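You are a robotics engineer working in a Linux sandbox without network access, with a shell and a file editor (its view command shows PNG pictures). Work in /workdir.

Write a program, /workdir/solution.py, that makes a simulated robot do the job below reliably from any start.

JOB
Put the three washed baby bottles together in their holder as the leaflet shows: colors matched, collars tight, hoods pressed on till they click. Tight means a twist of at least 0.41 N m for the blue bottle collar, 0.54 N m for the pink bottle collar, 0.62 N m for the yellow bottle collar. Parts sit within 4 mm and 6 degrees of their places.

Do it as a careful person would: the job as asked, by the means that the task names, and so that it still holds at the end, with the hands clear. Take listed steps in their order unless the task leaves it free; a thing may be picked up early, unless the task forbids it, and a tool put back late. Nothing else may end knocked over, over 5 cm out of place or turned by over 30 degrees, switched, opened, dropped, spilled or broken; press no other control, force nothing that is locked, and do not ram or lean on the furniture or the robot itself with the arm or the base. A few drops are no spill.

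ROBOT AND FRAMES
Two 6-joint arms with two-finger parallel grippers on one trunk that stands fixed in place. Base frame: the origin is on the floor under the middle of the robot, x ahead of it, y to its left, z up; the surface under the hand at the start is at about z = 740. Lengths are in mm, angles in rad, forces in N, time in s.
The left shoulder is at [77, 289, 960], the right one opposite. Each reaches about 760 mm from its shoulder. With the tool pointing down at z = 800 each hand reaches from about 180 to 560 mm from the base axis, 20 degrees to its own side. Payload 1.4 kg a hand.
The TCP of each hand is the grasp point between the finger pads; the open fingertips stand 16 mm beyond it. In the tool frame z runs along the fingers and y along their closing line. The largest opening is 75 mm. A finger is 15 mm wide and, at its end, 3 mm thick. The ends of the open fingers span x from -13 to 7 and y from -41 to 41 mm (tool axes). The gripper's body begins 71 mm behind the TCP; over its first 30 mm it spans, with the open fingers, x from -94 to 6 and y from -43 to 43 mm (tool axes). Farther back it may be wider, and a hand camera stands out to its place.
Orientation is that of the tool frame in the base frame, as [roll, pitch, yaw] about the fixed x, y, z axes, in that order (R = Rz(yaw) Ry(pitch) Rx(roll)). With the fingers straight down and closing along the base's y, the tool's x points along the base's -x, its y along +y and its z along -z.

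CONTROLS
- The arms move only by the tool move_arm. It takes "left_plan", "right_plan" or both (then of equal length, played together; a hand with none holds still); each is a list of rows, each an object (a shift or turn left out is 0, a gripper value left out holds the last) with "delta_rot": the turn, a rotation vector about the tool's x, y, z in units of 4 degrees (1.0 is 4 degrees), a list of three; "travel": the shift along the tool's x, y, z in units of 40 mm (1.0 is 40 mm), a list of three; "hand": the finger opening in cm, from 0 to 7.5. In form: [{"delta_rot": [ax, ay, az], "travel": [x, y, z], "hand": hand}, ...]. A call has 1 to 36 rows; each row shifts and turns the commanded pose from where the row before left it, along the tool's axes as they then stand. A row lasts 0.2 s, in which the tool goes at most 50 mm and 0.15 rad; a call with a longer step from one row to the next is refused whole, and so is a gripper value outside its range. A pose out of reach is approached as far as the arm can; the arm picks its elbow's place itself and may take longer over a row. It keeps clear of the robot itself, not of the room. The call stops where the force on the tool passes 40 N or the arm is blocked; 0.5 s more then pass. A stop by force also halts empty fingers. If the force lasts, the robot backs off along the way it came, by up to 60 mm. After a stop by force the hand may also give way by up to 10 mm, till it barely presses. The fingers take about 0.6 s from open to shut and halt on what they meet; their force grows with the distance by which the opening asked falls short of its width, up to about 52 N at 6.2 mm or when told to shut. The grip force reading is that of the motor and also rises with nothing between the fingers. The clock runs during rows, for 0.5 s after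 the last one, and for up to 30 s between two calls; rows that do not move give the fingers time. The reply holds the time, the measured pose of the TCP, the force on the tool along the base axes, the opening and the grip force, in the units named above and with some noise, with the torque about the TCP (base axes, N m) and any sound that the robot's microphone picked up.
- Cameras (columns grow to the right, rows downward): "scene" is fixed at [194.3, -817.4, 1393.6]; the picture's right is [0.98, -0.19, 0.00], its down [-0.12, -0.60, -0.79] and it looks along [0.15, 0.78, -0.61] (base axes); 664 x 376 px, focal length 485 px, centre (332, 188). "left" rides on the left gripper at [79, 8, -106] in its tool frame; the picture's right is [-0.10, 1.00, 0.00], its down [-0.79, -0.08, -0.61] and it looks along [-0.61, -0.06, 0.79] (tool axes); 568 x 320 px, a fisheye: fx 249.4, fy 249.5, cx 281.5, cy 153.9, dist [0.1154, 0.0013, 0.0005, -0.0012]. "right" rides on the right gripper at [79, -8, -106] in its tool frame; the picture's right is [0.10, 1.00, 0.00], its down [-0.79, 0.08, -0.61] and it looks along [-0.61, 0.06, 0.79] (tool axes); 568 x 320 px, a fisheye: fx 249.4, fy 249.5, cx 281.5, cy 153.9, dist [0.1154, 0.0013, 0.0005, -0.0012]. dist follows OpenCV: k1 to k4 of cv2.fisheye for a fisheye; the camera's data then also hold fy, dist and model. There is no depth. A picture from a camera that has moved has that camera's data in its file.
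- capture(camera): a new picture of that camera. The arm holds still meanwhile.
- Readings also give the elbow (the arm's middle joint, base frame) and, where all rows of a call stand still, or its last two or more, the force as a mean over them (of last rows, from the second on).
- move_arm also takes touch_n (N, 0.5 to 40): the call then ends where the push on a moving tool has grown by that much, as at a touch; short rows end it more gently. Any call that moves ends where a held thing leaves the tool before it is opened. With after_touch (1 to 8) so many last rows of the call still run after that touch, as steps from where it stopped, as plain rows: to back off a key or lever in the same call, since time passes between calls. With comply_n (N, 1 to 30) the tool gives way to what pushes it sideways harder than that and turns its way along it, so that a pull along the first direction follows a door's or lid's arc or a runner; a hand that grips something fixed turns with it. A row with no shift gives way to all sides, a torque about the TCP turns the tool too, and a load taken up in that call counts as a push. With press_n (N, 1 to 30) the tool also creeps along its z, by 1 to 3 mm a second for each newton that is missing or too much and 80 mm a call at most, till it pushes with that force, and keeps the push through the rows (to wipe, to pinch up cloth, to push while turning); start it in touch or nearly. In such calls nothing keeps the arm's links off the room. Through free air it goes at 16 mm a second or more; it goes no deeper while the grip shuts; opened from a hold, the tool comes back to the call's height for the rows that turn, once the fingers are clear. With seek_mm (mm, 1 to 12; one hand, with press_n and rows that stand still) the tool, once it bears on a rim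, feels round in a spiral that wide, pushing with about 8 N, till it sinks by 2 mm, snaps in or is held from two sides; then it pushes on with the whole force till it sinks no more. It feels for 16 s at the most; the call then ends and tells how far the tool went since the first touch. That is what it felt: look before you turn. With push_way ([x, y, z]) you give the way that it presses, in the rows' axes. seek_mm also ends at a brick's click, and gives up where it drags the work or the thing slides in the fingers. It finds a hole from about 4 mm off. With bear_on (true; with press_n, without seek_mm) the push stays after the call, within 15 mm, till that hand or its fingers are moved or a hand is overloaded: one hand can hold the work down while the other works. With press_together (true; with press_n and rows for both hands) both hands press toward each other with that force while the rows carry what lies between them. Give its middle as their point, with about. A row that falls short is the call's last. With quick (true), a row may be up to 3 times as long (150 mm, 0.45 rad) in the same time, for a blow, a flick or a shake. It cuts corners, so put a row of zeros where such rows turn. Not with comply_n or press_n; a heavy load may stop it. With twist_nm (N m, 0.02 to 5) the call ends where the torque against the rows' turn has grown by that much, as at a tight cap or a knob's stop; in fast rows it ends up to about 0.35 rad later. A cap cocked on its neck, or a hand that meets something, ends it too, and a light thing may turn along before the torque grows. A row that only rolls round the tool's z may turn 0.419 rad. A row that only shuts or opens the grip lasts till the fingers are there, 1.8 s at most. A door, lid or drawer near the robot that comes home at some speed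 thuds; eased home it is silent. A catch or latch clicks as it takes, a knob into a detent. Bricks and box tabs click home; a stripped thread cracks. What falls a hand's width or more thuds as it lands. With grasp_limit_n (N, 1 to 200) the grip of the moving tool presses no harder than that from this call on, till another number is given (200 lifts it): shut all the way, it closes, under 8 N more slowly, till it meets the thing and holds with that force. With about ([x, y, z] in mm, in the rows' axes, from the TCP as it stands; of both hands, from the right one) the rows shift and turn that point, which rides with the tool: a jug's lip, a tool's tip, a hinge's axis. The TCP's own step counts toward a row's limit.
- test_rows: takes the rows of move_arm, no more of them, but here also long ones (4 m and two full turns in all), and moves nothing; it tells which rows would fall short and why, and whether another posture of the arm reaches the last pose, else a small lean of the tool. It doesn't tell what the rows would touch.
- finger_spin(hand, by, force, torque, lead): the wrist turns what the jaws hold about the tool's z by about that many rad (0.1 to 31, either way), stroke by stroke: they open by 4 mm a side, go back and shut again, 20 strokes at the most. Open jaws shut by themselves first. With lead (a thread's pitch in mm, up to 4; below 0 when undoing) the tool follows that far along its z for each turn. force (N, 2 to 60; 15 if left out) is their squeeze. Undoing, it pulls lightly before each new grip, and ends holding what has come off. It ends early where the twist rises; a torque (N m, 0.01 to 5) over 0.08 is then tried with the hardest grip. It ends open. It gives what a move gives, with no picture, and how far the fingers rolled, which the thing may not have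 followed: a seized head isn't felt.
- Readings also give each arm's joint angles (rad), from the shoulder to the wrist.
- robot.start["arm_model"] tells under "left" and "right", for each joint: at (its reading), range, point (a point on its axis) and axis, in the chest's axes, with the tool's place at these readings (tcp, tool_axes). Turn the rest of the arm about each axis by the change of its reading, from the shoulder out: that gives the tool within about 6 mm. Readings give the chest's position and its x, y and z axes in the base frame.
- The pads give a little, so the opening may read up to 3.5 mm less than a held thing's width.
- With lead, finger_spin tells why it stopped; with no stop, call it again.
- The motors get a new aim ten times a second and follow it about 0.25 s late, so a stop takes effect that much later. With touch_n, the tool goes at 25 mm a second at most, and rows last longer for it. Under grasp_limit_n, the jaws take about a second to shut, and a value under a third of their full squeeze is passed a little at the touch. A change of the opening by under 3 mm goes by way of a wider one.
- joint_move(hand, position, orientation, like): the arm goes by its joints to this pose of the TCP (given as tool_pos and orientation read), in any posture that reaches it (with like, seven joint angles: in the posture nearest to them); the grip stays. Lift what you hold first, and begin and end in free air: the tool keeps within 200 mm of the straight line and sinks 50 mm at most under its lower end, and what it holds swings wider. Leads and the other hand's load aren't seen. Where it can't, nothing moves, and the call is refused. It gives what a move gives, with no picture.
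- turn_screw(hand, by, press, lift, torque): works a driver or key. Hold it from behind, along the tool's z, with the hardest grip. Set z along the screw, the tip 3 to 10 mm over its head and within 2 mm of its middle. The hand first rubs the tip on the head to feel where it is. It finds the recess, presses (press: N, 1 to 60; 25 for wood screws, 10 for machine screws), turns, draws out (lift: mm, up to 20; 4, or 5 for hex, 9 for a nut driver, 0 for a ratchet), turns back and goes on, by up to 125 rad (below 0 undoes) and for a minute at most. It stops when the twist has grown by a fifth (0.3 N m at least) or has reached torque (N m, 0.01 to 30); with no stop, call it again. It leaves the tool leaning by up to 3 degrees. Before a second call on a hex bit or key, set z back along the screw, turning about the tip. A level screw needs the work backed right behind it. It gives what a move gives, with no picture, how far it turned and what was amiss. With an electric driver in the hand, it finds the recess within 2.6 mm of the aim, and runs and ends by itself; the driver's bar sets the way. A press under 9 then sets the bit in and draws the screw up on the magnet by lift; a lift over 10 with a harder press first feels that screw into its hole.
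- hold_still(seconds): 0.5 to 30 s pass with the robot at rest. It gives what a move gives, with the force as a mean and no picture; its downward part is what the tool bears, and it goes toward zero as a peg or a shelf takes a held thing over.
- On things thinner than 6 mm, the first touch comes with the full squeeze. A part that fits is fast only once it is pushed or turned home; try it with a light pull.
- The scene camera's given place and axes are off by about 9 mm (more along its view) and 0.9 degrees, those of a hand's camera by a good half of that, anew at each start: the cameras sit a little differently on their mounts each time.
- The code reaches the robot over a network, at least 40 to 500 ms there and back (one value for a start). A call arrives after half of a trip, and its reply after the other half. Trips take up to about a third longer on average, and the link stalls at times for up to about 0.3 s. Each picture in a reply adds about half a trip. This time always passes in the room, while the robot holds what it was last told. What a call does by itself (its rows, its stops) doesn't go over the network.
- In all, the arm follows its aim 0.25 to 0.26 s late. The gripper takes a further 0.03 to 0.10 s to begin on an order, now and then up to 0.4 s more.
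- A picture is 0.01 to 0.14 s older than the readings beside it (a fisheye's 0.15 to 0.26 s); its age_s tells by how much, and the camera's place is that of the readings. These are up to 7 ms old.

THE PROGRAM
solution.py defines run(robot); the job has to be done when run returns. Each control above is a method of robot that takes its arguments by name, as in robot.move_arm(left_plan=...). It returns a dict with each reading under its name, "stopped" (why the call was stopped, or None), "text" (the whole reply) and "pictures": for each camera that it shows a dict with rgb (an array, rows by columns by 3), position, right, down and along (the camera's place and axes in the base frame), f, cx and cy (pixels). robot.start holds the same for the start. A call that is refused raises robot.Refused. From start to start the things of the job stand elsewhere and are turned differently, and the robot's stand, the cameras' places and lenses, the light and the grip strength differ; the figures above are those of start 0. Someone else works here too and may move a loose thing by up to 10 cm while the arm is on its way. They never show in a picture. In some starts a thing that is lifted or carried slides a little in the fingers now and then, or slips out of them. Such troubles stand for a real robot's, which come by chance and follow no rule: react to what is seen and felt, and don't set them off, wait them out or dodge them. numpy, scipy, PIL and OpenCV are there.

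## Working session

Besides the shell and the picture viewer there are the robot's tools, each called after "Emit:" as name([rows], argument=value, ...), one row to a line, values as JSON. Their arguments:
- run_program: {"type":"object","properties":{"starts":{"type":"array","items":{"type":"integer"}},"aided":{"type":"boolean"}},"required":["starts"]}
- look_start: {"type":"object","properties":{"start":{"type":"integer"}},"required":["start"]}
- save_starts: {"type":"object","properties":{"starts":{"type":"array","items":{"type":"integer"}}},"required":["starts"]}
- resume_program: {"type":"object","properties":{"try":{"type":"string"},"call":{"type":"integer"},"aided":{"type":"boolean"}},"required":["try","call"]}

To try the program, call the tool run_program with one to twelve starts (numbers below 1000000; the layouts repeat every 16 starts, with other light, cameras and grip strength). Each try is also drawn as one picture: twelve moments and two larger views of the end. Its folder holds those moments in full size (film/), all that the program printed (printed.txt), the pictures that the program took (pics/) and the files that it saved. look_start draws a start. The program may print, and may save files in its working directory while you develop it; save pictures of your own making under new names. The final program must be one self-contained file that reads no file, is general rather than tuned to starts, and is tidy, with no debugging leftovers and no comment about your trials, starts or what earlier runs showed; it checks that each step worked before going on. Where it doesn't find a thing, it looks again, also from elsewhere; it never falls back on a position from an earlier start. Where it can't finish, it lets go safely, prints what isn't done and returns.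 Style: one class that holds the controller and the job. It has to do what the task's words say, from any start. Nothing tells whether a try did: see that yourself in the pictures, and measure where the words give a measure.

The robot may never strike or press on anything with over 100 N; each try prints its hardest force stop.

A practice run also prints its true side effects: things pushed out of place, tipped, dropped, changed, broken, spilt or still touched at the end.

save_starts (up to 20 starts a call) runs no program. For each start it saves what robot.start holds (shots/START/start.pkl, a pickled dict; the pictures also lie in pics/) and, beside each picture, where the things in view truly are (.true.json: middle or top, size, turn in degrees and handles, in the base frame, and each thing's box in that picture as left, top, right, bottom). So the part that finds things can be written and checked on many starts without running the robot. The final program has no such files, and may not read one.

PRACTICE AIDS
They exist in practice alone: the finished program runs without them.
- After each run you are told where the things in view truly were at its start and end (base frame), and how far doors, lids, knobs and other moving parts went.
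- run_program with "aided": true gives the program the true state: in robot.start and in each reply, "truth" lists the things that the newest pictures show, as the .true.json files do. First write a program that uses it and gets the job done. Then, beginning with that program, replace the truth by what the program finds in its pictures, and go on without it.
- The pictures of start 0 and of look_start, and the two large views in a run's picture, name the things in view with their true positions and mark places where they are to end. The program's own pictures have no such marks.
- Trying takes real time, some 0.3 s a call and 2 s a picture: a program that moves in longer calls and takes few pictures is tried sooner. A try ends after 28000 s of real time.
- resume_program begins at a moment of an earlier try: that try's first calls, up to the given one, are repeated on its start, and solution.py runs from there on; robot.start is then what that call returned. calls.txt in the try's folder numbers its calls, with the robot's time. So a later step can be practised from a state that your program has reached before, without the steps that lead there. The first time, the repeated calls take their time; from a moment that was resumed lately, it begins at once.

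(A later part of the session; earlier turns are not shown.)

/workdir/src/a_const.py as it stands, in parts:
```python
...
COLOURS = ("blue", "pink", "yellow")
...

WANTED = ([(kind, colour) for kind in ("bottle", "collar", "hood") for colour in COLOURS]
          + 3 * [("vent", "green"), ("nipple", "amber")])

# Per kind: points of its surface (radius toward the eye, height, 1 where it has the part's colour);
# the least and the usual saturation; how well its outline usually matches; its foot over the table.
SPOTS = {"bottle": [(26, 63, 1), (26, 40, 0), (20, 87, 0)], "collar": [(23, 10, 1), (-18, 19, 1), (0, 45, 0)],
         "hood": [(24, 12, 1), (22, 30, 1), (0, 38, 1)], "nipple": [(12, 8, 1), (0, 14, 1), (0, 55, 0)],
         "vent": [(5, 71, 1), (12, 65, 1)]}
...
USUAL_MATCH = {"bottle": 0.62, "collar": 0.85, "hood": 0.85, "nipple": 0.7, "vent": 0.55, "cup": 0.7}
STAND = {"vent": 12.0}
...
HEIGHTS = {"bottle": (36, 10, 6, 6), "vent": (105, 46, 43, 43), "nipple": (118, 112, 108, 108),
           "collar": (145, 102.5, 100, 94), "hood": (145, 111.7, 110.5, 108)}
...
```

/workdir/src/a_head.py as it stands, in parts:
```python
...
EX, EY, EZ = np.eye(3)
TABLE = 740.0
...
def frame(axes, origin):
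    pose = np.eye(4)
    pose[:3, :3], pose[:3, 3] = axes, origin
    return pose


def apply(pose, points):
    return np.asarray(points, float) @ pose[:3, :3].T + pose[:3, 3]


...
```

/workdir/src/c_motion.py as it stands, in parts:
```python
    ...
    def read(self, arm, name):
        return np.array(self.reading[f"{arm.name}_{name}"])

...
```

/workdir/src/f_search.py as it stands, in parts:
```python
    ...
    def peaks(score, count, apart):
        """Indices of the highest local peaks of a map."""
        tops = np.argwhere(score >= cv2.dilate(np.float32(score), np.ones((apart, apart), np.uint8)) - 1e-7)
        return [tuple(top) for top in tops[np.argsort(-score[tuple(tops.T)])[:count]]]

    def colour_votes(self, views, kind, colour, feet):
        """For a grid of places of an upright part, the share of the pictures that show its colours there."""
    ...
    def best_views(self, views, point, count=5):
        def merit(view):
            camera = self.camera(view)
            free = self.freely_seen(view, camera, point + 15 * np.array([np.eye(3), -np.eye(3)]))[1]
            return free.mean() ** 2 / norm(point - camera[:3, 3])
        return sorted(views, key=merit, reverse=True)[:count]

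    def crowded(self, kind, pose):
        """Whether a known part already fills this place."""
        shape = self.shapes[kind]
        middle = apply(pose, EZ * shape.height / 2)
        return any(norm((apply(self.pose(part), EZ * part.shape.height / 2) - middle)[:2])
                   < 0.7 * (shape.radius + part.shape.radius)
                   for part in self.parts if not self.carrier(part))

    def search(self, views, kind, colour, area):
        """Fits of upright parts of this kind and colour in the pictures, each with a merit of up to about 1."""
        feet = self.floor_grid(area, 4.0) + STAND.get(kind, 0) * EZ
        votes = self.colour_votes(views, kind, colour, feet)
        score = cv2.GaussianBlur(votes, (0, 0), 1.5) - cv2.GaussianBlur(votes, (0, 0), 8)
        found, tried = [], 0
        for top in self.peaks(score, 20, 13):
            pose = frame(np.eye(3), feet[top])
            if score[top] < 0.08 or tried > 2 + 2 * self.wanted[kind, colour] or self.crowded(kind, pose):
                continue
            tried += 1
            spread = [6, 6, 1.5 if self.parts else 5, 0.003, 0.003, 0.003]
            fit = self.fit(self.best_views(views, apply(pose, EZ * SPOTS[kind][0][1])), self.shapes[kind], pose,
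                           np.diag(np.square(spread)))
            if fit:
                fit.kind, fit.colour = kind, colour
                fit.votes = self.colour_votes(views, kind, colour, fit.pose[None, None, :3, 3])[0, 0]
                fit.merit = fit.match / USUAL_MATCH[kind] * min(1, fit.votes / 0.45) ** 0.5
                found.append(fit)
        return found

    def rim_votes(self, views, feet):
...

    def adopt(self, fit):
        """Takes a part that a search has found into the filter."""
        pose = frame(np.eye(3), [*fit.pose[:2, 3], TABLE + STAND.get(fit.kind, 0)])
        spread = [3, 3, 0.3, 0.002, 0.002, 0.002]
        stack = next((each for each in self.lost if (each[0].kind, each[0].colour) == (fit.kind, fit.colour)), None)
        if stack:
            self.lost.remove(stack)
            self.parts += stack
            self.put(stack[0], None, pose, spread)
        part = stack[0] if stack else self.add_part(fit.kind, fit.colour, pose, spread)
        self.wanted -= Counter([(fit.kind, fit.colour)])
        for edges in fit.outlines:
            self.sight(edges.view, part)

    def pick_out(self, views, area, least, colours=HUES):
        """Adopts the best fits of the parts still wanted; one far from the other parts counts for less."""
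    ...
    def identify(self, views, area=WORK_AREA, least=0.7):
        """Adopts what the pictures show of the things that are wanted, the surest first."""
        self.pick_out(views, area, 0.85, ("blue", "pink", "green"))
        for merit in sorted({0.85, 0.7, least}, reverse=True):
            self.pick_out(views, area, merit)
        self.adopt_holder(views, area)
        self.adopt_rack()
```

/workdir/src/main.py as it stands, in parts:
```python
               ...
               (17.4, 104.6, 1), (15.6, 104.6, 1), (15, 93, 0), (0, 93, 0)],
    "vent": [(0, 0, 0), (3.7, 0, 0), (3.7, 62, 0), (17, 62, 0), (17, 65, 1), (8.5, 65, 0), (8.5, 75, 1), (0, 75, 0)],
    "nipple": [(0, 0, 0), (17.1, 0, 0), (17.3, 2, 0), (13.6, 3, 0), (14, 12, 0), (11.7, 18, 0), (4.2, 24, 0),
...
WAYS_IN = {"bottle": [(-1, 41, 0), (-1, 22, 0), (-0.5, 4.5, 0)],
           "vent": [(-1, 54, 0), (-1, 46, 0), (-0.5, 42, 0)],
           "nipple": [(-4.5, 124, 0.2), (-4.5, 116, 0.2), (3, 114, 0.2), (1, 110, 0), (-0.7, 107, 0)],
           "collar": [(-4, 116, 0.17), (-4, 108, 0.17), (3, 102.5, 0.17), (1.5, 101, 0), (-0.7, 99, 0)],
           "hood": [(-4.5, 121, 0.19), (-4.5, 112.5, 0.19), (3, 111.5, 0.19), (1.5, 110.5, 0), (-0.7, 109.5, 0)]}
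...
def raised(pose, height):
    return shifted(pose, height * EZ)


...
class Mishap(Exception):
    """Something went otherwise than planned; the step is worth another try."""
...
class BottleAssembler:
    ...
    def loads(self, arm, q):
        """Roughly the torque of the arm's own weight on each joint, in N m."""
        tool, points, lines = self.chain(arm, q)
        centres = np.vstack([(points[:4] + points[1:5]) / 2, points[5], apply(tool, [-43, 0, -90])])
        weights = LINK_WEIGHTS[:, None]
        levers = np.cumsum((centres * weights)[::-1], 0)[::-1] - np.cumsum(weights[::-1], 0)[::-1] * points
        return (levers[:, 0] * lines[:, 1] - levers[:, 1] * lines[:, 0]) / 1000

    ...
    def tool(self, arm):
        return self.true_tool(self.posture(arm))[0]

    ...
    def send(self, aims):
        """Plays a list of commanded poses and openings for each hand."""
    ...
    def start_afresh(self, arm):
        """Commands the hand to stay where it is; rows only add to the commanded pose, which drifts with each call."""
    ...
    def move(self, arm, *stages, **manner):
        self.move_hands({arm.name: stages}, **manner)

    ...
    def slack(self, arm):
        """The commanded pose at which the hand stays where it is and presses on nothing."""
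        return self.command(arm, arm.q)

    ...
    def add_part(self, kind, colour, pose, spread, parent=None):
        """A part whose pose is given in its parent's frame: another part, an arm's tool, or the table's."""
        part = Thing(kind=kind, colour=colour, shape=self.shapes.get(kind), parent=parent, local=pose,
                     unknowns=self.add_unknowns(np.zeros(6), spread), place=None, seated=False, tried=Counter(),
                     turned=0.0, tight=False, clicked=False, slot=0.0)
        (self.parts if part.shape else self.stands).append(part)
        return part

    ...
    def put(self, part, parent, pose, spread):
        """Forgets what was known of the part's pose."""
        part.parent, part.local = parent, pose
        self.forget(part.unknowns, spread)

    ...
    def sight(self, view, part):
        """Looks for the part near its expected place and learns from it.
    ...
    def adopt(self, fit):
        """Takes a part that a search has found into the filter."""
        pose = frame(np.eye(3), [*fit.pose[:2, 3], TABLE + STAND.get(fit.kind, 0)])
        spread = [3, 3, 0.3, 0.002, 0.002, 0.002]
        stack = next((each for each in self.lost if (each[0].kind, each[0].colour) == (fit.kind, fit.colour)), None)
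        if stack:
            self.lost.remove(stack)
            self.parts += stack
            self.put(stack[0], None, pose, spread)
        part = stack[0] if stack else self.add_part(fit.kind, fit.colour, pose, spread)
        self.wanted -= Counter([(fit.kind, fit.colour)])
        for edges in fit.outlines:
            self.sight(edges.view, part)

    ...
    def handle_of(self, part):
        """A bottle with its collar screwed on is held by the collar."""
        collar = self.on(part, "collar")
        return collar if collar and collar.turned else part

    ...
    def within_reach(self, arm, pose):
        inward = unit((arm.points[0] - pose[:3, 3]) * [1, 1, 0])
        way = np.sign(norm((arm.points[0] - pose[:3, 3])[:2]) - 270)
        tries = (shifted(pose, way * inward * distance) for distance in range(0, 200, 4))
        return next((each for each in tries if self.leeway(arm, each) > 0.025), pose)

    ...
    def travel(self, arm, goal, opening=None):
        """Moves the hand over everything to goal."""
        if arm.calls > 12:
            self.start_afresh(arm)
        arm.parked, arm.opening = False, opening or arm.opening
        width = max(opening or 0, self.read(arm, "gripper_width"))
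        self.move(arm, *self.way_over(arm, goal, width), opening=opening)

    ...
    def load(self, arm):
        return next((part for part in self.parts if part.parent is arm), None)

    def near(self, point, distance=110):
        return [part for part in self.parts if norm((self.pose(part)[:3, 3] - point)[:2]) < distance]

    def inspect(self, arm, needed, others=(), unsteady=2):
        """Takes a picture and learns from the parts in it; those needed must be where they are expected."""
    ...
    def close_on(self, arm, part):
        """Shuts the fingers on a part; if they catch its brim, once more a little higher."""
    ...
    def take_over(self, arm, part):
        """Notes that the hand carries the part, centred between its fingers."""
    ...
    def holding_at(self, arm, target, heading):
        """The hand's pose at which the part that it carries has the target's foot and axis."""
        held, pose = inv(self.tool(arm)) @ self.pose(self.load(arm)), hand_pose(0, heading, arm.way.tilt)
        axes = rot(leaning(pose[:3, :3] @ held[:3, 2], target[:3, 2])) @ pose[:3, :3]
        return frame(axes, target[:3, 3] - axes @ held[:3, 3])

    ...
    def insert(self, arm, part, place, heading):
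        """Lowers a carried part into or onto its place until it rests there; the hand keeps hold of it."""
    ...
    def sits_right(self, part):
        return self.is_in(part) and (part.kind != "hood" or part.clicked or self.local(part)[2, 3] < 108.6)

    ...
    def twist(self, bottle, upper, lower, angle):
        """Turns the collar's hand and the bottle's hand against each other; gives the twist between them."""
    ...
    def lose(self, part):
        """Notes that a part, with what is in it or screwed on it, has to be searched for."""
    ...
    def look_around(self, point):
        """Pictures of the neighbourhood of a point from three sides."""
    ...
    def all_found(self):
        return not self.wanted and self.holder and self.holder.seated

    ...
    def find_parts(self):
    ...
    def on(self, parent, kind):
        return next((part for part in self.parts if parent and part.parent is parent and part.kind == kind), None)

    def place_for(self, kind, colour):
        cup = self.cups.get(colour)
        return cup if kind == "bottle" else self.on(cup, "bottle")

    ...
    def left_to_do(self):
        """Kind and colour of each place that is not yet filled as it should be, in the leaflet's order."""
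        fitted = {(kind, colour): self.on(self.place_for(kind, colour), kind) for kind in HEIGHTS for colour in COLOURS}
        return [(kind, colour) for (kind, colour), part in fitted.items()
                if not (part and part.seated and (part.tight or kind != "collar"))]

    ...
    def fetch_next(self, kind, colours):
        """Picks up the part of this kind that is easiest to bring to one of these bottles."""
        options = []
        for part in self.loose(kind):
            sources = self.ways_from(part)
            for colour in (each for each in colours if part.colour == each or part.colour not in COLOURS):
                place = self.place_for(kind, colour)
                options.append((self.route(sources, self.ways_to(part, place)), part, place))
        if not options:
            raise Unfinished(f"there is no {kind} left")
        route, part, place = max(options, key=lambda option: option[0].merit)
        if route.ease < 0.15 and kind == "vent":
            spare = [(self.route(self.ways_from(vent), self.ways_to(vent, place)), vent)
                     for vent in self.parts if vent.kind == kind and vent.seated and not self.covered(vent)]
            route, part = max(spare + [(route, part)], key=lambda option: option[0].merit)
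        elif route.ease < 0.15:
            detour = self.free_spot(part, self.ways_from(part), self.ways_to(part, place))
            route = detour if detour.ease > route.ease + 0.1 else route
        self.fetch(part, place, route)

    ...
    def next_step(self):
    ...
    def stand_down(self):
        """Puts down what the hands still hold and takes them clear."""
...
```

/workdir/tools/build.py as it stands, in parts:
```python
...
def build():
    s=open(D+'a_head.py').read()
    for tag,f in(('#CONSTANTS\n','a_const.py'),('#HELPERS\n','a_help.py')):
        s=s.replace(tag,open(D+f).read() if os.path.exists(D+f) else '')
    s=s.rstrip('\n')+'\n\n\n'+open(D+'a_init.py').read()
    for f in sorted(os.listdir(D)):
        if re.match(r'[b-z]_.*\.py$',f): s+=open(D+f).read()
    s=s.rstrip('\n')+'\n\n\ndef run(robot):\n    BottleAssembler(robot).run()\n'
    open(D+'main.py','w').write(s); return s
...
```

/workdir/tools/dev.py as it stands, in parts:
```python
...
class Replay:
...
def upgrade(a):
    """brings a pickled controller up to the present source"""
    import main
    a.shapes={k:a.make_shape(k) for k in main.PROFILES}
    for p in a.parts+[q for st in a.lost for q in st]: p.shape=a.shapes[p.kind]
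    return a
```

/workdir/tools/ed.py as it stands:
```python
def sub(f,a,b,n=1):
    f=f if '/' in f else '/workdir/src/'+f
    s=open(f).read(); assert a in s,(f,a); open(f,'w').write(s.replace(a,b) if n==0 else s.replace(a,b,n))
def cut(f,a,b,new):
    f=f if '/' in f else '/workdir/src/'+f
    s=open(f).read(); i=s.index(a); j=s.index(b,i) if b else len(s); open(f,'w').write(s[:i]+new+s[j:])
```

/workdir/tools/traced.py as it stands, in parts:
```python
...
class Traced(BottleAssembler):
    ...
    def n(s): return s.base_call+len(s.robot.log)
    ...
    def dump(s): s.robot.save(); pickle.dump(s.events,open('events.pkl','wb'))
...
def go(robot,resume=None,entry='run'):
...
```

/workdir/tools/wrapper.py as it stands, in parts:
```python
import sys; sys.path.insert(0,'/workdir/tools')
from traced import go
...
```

View /workdir/view/a.png

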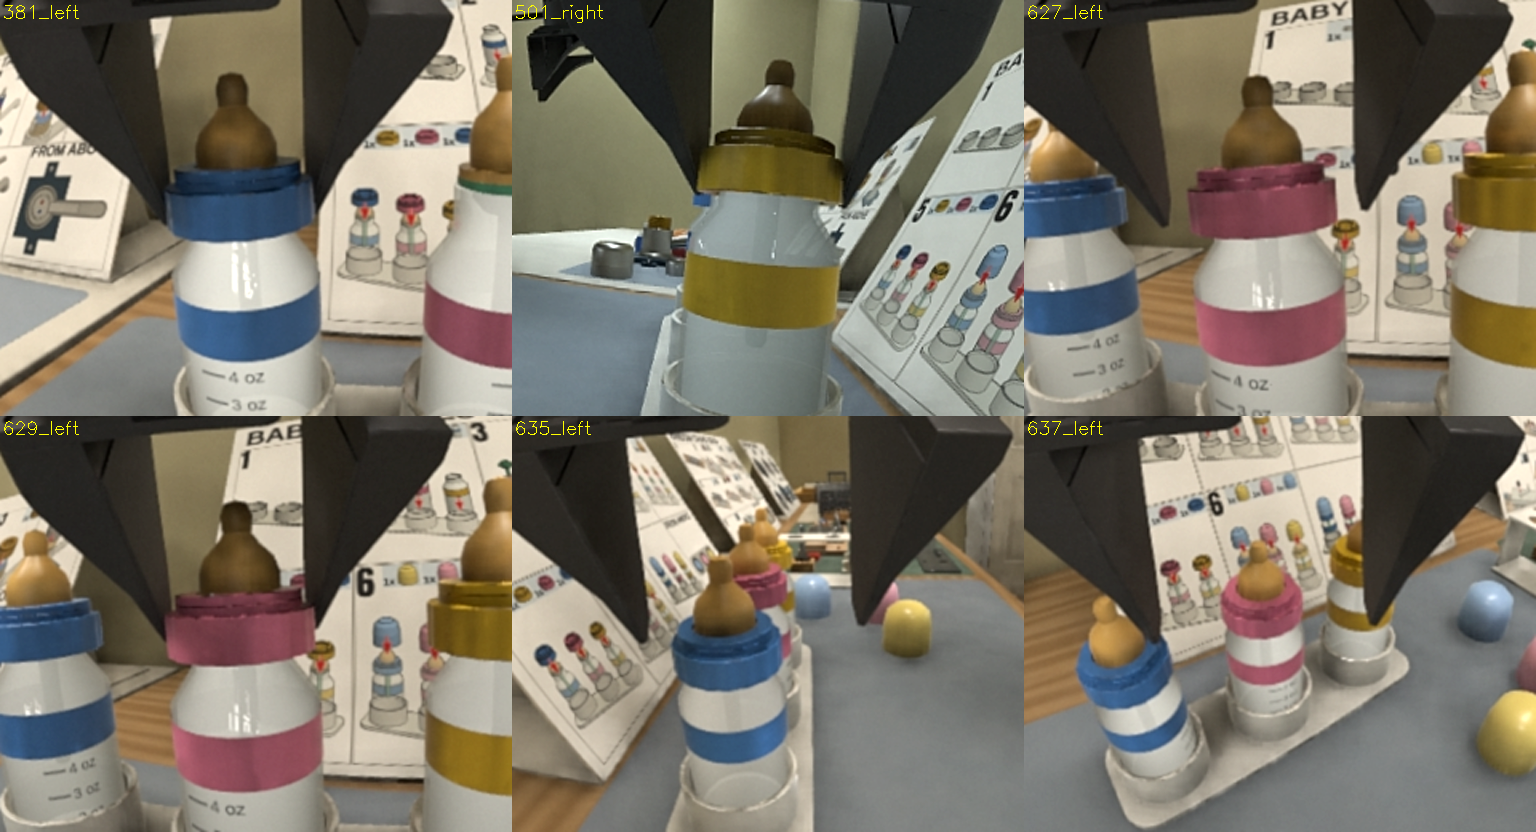

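```bash
cd /workdir; export PYTHONWARNINGS=ignore
python - <<'E'
import sys; sys.path.insert(0,'/workdir/tools')
from ed import *
sub('f_search.py','''    def search(self, views, kind, colour, area):
        """Fits of upright parts of this kind and colour in the pictures, each with a merit of up to about 1."""
''','''    def appraise(self, views, kind, colour, pose, spread):
        """The fit of a part of this kind and colour near pose, with a merit of up to about 1; or None."""
        fit = self.fit(self.best_views(views, apply(pose, EZ * SPOTS[kind][0][1])), self.shapes[kind], pose,
                       np.diag(np.square(spread)))
        if fit:
            fit.kind, fit.colour = kind, colour
            fit.votes = self.colour_votes(views, kind, colour, fit.pose[None, None, :3, 3])[0, 0]
            fit.merit = fit.match / USUAL_MATCH[kind] * min(1, fit.votes / 0.45) ** 0.5
        return fit

    def search(self, views, kind, colour, area):
        """Fits of upright parts of this kind and colour on the table."""
''')
sub('f_search.py','''        found, tried = [], 0
        for top in self.peaks(score, 20, 13):
            pose = frame(np.eye(3), feet[top])
            if score[top] < 0.08 or tried > 2 + 2 * self.wanted[kind, colour] or self.crowded(kind, pose):
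                continue
            tried += 1
            spread = [6, 6, 1.5 if self.parts else 5, 0.003, 0.003, 0.003]
            fit = self.fit(self.best_views(views, apply(pose, EZ * SPOTS[kind][0][1])), self.shapes[kind], pose,
                           np.diag(np.square(spread)))
            if fit:
                fit.kind, fit.colour = kind, colour
                fit.votes = self.colour_votes(views, kind, colour, fit.pose[None, None, :3, 3])[0, 0]
                fit.merit = fit.match / USUAL_MATCH[kind] * min(1, fit.votes / 0.45) ** 0.5
                found.append(fit)
        return found
''','''        poses = [frame(np.eye(3), feet[top]) for top in self.peaks(score, 20, 13) if score[top] >= 0.08]
        poses = [pose for pose in poses if not self.crowded(kind, pose)][:3 + 2 * self.wanted[kind, colour]]
        spread = [6, 6, 1.5 if self.parts else 5, 0.003, 0.003, 0.003]
        return list(filter(None, (self.appraise(views, kind, colour, pose, spread) for pose in poses)))
''')
sub('f_search.py','''    def adopt(self, fit):
        """Takes a part that a search has found into the filter."""
        pose = frame(np.eye(3), [*fit.pose[:2, 3], TABLE + STAND.get(fit.kind, 0)])
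        spread = [3, 3, 0.3, 0.002, 0.002, 0.002]
''','''    def adopt(self, fit, place=None):
        """Takes a part that a search has found, on the table or in a place, into the filter."""
        if place:
            pose, spread = inv(self.pose(place)) @ fit.pose, [2, 2, 2, 0.04, 0.04, 0.002]
        else:
            pose = frame(np.eye(3), [*fit.pose[:2, 3], TABLE + STAND.get(fit.kind, 0)])
            spread = [3, 3, 0.3, 0.002, 0.002, 0.002]
''')
sub('f_search.py','''            self.put(stack[0], None, pose, spread)
        part = stack[0] if stack else self.add_part(fit.kind, fit.colour, pose, spread)
        self.wanted -= Counter([(fit.kind, fit.colour)])
        for edges in fit.outlines:
            self.sight(edges.view, part)
''','''            self.put(stack[0], place, pose, spread)
        part = stack[0] if stack else self.add_part(fit.kind, fit.colour, pose, spread, place)
        self.wanted -= Counter([(fit.kind, fit.colour)])
        for edges in fit.outlines:
            self.sight(edges.view, part)
        if place:
            part.place, part.seated = place, self.sits_right(part)

    def search_places(self, views):
        """Adopts the wanted parts that have stayed in, or dropped into, a cup or a bottle that is open for them."""
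        for kind, colour in self.left_to_do():
            place, own = self.place_for(kind, colour), COMMON_COLOURS.get(kind, colour)
            if place and self.wanted[kind, own] and not self.on(place, kind):
                pose = self.pose(place) @ frame(np.eye(3), np.mean(HEIGHTS[kind][2:]) * EZ)
                fit = self.appraise(views, kind, own, pose, [2.5, 2.5, 3, 0.05, 0.05, 0.003])
                if fit and fit.merit > 0.7:
                    self.adopt(fit, place)
''')
sub('f_search.py','''        self.pick_out(views, area, 0.85, ("blue", "pink", "green"))
''','''        if self.holder and self.holder.seated:
            self.search_places(views)
        self.pick_out(views, area, 0.85, ("blue", "pink", "green"))
''')
sub('a_head.py' if 'WANTED = (' in open('/workdir/src/a_head.py').read() else 'a_const.py','''
WANTED = ([(kind, colour) for kind in ("bottle", "collar", "hood") for colour in COLOURS]
          + 3 * [("vent", "green"), ("nipple", "amber")])
''','''COMMON_COLOURS = {"vent": "green", "nipple": "amber"}
WANTED = [*product(("bottle", "collar", "hood"), COLOURS), *COMMON_COLOURS.items()] + 2 * [*COMMON_COLOURS.items()]
''') if False else None
E
grep -n -B3 -A3 "^WANTED" src/a_*.py; cat tools/probe.py; cat tools/wrapper.py
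```

```text
src/a_const.py-25-COLOURS = ("blue", "pink", "yellow")
src/a_const.py-26-HUES = {"blue": (215, 16), "pink": (337, 24), "yellow": (48, 10), "amber": (39, 6), "green": (152, 18)}
src/a_const.py-27-
src/a_const.py:28:WANTED = ([(kind, colour) for kind in ("bottle", "collar", "hood") for colour in COLOURS]
src/a_const.py-29-          + 3 * [("vent", "green"), ("nipple", "amber")])
src/a_const.py-30-
src/a_const.py-31-# Per kind: points of its surface (radius toward the eye, height, 1 where it has the part's colour);
"""dev only: forces the steep ways and the teat grasp; corrupts beliefs as if things had been moved"""
from traced import *
class Steep(Traced):
    steep=False
    def route(s,sources,targets):
        high={w:v for w,v in sources.items() if w.tilt>1 and w in targets and min(v[0],targets[w][0])>.1}
        top={w:v for w,v in high.items() if w.tilt>1.1}
        return BottleAssembler.route((top or high) if s.steep and high else sources,targets)
    def until(s,done,most=40):
        for _ in range(most):
            if done() and not s.shaken and not any(s.load(m) for m in s.arms.values()): return
            try: s.next_step()
            except Mishap as m: main.print('Trying again: %s'%m); s.shaken=True
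    def steep_test(s):
        s.find_parts(); s.cleared=True
        for part,tilt in zip(sorted(s.loose('nipple'),key=lambda p:s.pose(p)[0,3]),(.65,1.05,.94)):
            W=s.ways_from(part); src={w:v for w,v in W.items() if w.grasp=='teat' and w.tilt==tilt and v[0]>0} or {w:v for w,v in W.items() if w.grasp=='teat'}
            r=s.free_spot(part,src,s.ways_to(part,s.cups['pink']))
            if r.ease>0:
                try: s.fetch(part,s.cups['pink'],r); main.print('teat %.2f width %.1f'%(r.way.tilt,s.read(s.arms[r.way.hand],'gripper_width')))
                except Mishap as m: main.print('Trying again: %s'%m); s.shaken=True
                s.until(lambda:not s.doubt)
        s.steep=True; s.until(lambda:s.left_to_do()[0][0]=='nipple'); s.stand_down()
        main.print(str([e['what'].split(' take')[0][-24:] for e in s.events if e.get('name')=='fetch' and e['tag']=='call']))
    def misplace(s,thing):
        rng=np.random.default_rng(len(s.robot.log)); O=s.obstacles(s.riders(thing)); P=s.pose(thing)
        pts=np.array([[0,0,0,thing.shape.radius]]) if thing.shape else np.array([[x*BLOCKS[thing.kind][0],y*BLOCKS[thing.kind][1],0,0] for x in np.linspace(-1,1,9) for y in(-1,0,1)])
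        tries=[]
        for _ in range(300):
            d=rng.uniform(40,100)*unit([*rng.normal(size=2),0]); Q=shifted(P,d)
            if norm((Q[:3,3]-[60,300*np.sign(Q[1,3]),0])[:2])<600: tries.append((min(8,s.gaps(Q,pts,O)[0].min()),len(tries),d))
        d=max(tries)[2]; thing.local=shifted(thing.local,d); main.print('MISPLACED %s by %s'%(thing.kind,d[:2].round()))
    def moved_test(s):
        s.find_parts(); s.until(lambda:s.cleared); k=int(os.getcwd().split('start')[-1])
        s.misplace(s.loose('bottle')[k%3]); n=k%3
        s.until(lambda:len(s.left_to_do())<=15-n); s.misplace(s.holder); s.until(lambda:len(s.left_to_do())<=12-n%2)
        s.misplace(s.rack); s.until(lambda:len(s.left_to_do())<=9)
        s.misplace(s.holder); s.until(lambda:len(s.left_to_do())<=8); s.stand_down(); main.print(str(s.left_to_do()))
def probe(robot,entry):
    import traced; traced.Traced,old=Steep,traced.Traced
    try: go(robot,entry=entry)
    finally: traced.Traced=old
import sys; sys.path.insert(0,'/workdir/tools')
from traced import go
def run(robot): go(robot)
```

```bash
cd /workdir; export PYTHONWARNINGS=ignore
python - <<'E'
import sys; sys.path.insert(0,'/workdir/tools')
from ed import *
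sub('a_const.py','''WANTED = ([(kind, colour) for kind in ("bottle", "collar", "hood") for colour in COLOURS]
          + 3 * [("vent", "green"), ("nipple", "amber")])
''','''COMMON_COLOURS = {"vent": "green", "nipple": "amber"}
WANTED = [*product(("bottle", "collar", "hood"), COLOURS)] + 3 * [*COMMON_COLOURS.items()]
''')
sub('i_job.py','''if part.colour == each or part.colour not in COLOURS):''','''if part.colour == COMMON_COLOURS.get(kind, each)):''')
E
python tools/build.py; awk 'length>120' src/main.py
cat > tools/slips.py <<'E'
"""dev only: makes parts leave the fingers at the lift and just over their places"""
from traced import *
class Slips(Traced):
    def slip(s,arm,what):
        main.print('SLIP '+what); w=float(s.read(arm,'gripper_width'))
        s.send({arm.name:[s.slack(arm),min(75,w+14)]}); s.send({arm.name:[s.slack(arm)]*3})
        real=s.holds; s.lose(s.load(arm)); s.start_afresh(arm); raise Mishap('the held thing left the tool')
    def pick_up(s,arm,part,place):
        key=('lift',part.kind,s.handle_of(part) is not part)
        if s.todo[key] and s.cleared:
            s.todo[key]-=1; s.close_on(arm,s.handle_of(part)); s.take_over(arm,part); part.place=place; s.inspect(arm,[part],unsteady=4)
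            h=s.rng.uniform(8,20) if part.parent is None and not key[2] and part.kind!='vent' else 0
            h=s.rng.uniform(10,45) if key[2] or part.kind=='vent' else s.rng.uniform(8,25)
            s.move(arm,s.within_reach(arm,raised(s.tool(arm),h)),step=12); s.slip(arm,'%s %s lift %.0f'%(part.colour,part.kind,h))
        super().pick_up(arm,part,place)
    def insert(s,arm,part,place,heading):
        key=('hover',part.kind,s.handle_of(part) is not part); s.colour=(place if place.kind=='cup' else place).colour
        if s.todo[key]:
            s.todo[key]-=1; clear=HEIGHTS[part.kind][0]
            g=lambda h:s.holding_at(arm,s.pose(place)@frame(np.eye(3),h*EZ),heading)
            s.travel(arm,g(clear+16)); s.inspect(arm,[part,place],s.near(s.pose(place)[:3,3]))
            h=s.rng.uniform(WAYS_IN[part.kind][0][1],clear+10 if clear>WAYS_IN[part.kind][0][1] else clear+16)
            s.move(arm,g(h),step=10); s.slip(arm,'%s %s hover %.0f'%(part.colour,part.kind,h))
        super().insert(arm,part,place,heading)
    def appraise(s,views,kind,colour,pose,spread):
        f=super().appraise(views,kind,colour,pose,spread)
        if sys._getframe(1).f_code.co_name=='search_places':
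            main.print('  place %s %s: %s'%(kind,pose[:3,3].round(),f and 'match %.2f votes %.2f merit %.2f shift %s'%(f.match,f.votes,f.merit,f.twist[:3].round(1))))
        return f
    def search_places(s,views):
        r,e,l=s.robot,s.events,s.__dict__.pop('last',None); n=s.n(); s.robot=s.events=None
        try: pickle.dump((s,views,r.truth),open(f'places{n}.pkl','wb')) if len(views)<5 else None
        finally: s.robot,s.events=r,e
        super().search_places(views)
    def left_to_do(s):
        live=[c for c in s.order if c not in s.dead]
        return [(k,c) for k,c in super().left_to_do() if c in (live if k in('bottle','vent','nipple') else live[:1])]
    def look_everywhere(s):
        return [] if s.ground is not None else super().look_everywhere()
    def slip_test(s):
        k=int(os.getcwd().split('start')[-1]); s.rng=np.random.default_rng(k); s.dead=set(); s.order=list(np.roll(COLOURS,k%3)); s.colour=None
        s.todo=Counter([(w,kind,False) for w in('lift','hover') for kind in HEIGHTS]+[('lift','bottle',True)]*2+[('hover','bottle',True)])
        s.find_parts()
        for _ in range(120):
            try: s.next_step()
            except Mishap as m:
                s.shaken=True
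                if 'held thing left the tool'!=str(m): main.print('Trying again: %s'%m)
            except Exception as u:
                if not s.wanted and not isinstance(u,Unfinished): raise
                main.print('GIVEN UP %r'%u)
                for st in s.lost: s.dead.add(st[0].place.colour if st[0].place else s.colour)
                if not s.lost: s.dead.add(s.colour)
                s.wanted.clear(); s.lost.clear(); s.doubt=None; s.holder.seated=True
                if len(s.dead)>2: break
            if s.checked: break
        s.stand_down(); main.print('left %s dead %s todo %s'%(s.left_to_do(),s.dead,+s.todo))
def probe(robot):
    import traced; traced.Traced,old=Slips,traced.Traced
    try: go(robot,entry='slip_test')
    finally: traced.Traced=old
E
cat > /tmp/chk.py <<'E'
import sys; sys.path.insert(0,'/workdir/tools')
from slips import *
# states of a traced run with parts in their places: lose them and look again in the recorded final views
d='runs/031_start42'; st=sorted(int(f.split('state')[-1][:-4]) for f in glob.glob(d+'/state*.pkl')); print(st[-3:])
a=upgrade(pickle.load(open(d+'/state%d.pkl'%st[-1],'rb'))); R=Replay(d,st[-1]); a.robot=R; a.quiet=True
for m in a.arms.values(): m.way=None
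V=a.look_around(a.pose(a.holder)[:3,3]+110*EZ); print(len(V)); a.robot=None; a.__dict__.pop('last',None); blob=pickle.dumps((a,V))
for kind in('hood','bottle'):
  for c in COLOURS:
    a,V=pickle.loads(blob); a.__class__=BottleAssembler; ap=a.appraise
    def appraise(*x):
        f=ap(*x); print('  ',x[1],x[2],f and '%.2f %.2f %.2f'%(f.match,f.votes,f.merit)); return f
    a.appraise=appraise
    a.lose(a.on(a.place_for(kind,c),kind)); a.search_places(V); print(kind,c,dict(a.wanted),a.left_to_do())
E
python /tmp/chk.py
```

```text
1840 lines
[561, 569, 580]
3
   hood blue 0.73 0.84 0.86
hood blue {} []
   hood pink 0.70 0.67 0.83
hood pink {} []
   hood yellow 0.78 0.76 0.91
hood yellow {} []
   bottle blue 0.40 0.83 0.65
bottle blue {('hood', 'blue'): 1, ('bottle', 'blue'): 1} [('bottle', 'blue'), ('vent', 'blue'), ('nipple', 'blue'), ('collar', 'blue'), ('hood', 'blue')]
   bottle pink 0.36 0.83 0.58
bottle pink {('hood', 'pink'): 1, ('bottle', 'pink'): 1} [('bottle', 'pink'), ('vent', 'pink'), ('nipple', 'pink'), ('collar', 'pink'), ('hood', 'pink')]
   bottle yellow 0.34 0.84 0.55
bottle yellow {('hood', 'yellow'): 1, ('bottle', 'yellow'): 1} [('bottle', 'yellow'), ('vent', 'yellow'), ('nipple', 'yellow'), ('collar', 'yellow'), ('hood', 'yellow')]
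```

```bash
cd /workdir; export PYTHONWARNINGS=ignore
python - <<'E'
import sys; sys.path.insert(0,'/workdir/tools')
from ed import *
f='a_head.py' if '"vent": [(0, 0, 0), (3.7' in open('/workdir/src/a_head.py').read() else 'a_const.py'
sub(f,'''    "vent": [(0, 0, 0), (3.7''','''    "closed bottle": [(0, 0, 0), (25.5, 0, 0), (26, 55, 1), (26, 72, 1), (26, 77, 0), (21.8, 84.3, 0), (17.4, 94, 0),
                      (24.5, 94, 0), (24.7, 107, 1), (21, 107, 0), (21.5, 113.7, 0), (0, 113.7, 0)],
    "vent": [(0, 0, 0), (3.7''')
sub('f_search.py','''    def appraise(self, views, kind, colour, pose, spread):
        """The fit of a part of this kind and colour near pose, with a merit of up to about 1; or None."""
        fit = self.fit(self.best_views(views, apply(pose, EZ * SPOTS[kind][0][1])), self.shapes[kind], pose,
                       np.diag(np.square(spread)))
''','''    def lost_stack(self, kind, colour):
        """A lost part of this kind and colour with the parts that it carries; empty if there is none."""
        return next((stack for stack in self.lost if (stack[0].kind, stack[0].colour) == (kind, colour)), [])

    def appraise(self, views, kind, colour, pose, spread):
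        """The fit of a part of this kind and colour near pose, with a merit of up to about 1; or None."""
        closed = any(rider.kind == "collar" for rider in self.lost_stack(kind, colour)[1:])
        fit = self.fit(self.best_views(views, apply(pose, EZ * SPOTS[kind][0][1])),
                       self.shapes["closed bottle" if closed else kind], pose, np.diag(np.square(spread)))
''')
sub('f_search.py','''        stack = next((each for each in self.lost if (each[0].kind, each[0].colour) == (fit.kind, fit.colour)), None)
''','''        stack = self.lost_stack(fit.kind, fit.colour)
''')
E
python tools/build.py; awk 'length>120' src/main.py; python /tmp/chk.py; sed -i 's/031_start42/031_start47/' /tmp/chk.py; python /tmp/chk.py
```

```text
1847 lines
[561, 569, 580]
3
   hood blue 0.73 0.84 0.86
hood blue {} []
   hood pink 0.70 0.67 0.83
hood pink {} []
   hood yellow 0.78 0.76 0.91
hood yellow {} []
   bottle blue 0.63 0.83 1.02
   hood blue 0.74 0.84 0.87
bottle blue {} []
   bottle pink 0.59 0.83 0.95
   hood pink 0.70 0.67 0.83
bottle pink {} []
   bottle yellow 0.62 0.84 1.00
   hood yellow 0.79 0.76 0.92
bottle yellow {} []
[652, 663, 673]
3
   hood blue 0.59 0.87 0.69
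hood blue {('hood', 'blue'): 1} [('hood', 'blue')]
   hood pink 0.65 0.82 0.77
hood pink {} []
   hood yellow 0.73 0.77 0.86
hood yellow {} []
   bottle blue 0.45 0.91 0.73
   hood blue 0.64 0.88 0.75
bottle blue {} []
   bottle pink 0.54 0.84 0.87
   hood pink 0.66 0.81 0.78
bottle pink {} []
   bottle yellow 0.60 0.84 0.96
   hood yellow 0.73 0.77 0.86
bottle yellow {} []
```

```bash
cd /workdir; export PYTHONWARNINGS=ignore
python - <<'E'
import sys; sys.path.insert(0,'/workdir/tools')
from ed import *
sub('f_search.py','if fit and fit.merit > 0.7:','if fit and fit.merit > 0.6:')
E
python tools/build.py; cat > solution.py <<'E'
import sys; sys.path.insert(0,'/workdir/tools')
from slips import probe
def run(robot): probe(robot)
E
python - <<'E'
import sys; sys.path.insert(0,'/workdir/tools')
from slips import *
R=Replay(glob.glob('/workdir/runs/02[01]_start3')[0]); a=Slips(Rec(R)); a.order=list(COLOURS); a.dead=set(); a.quiet=True; a.find_parts(); print(a.all_found(),a.left_to_do())
E
```

```text
1847 lines
True [('bottle', 'blue'), ('bottle', 'pink'), ('bottle', 'yellow'), ('vent', 'blue'), ('vent', 'pink'), ('vent', 'yellow'), ('nipple', 'blue'), ('nipple', 'pink'), ('nipple', 'yellow'), ('collar', 'blue'), ('hood', 'blue')]
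```

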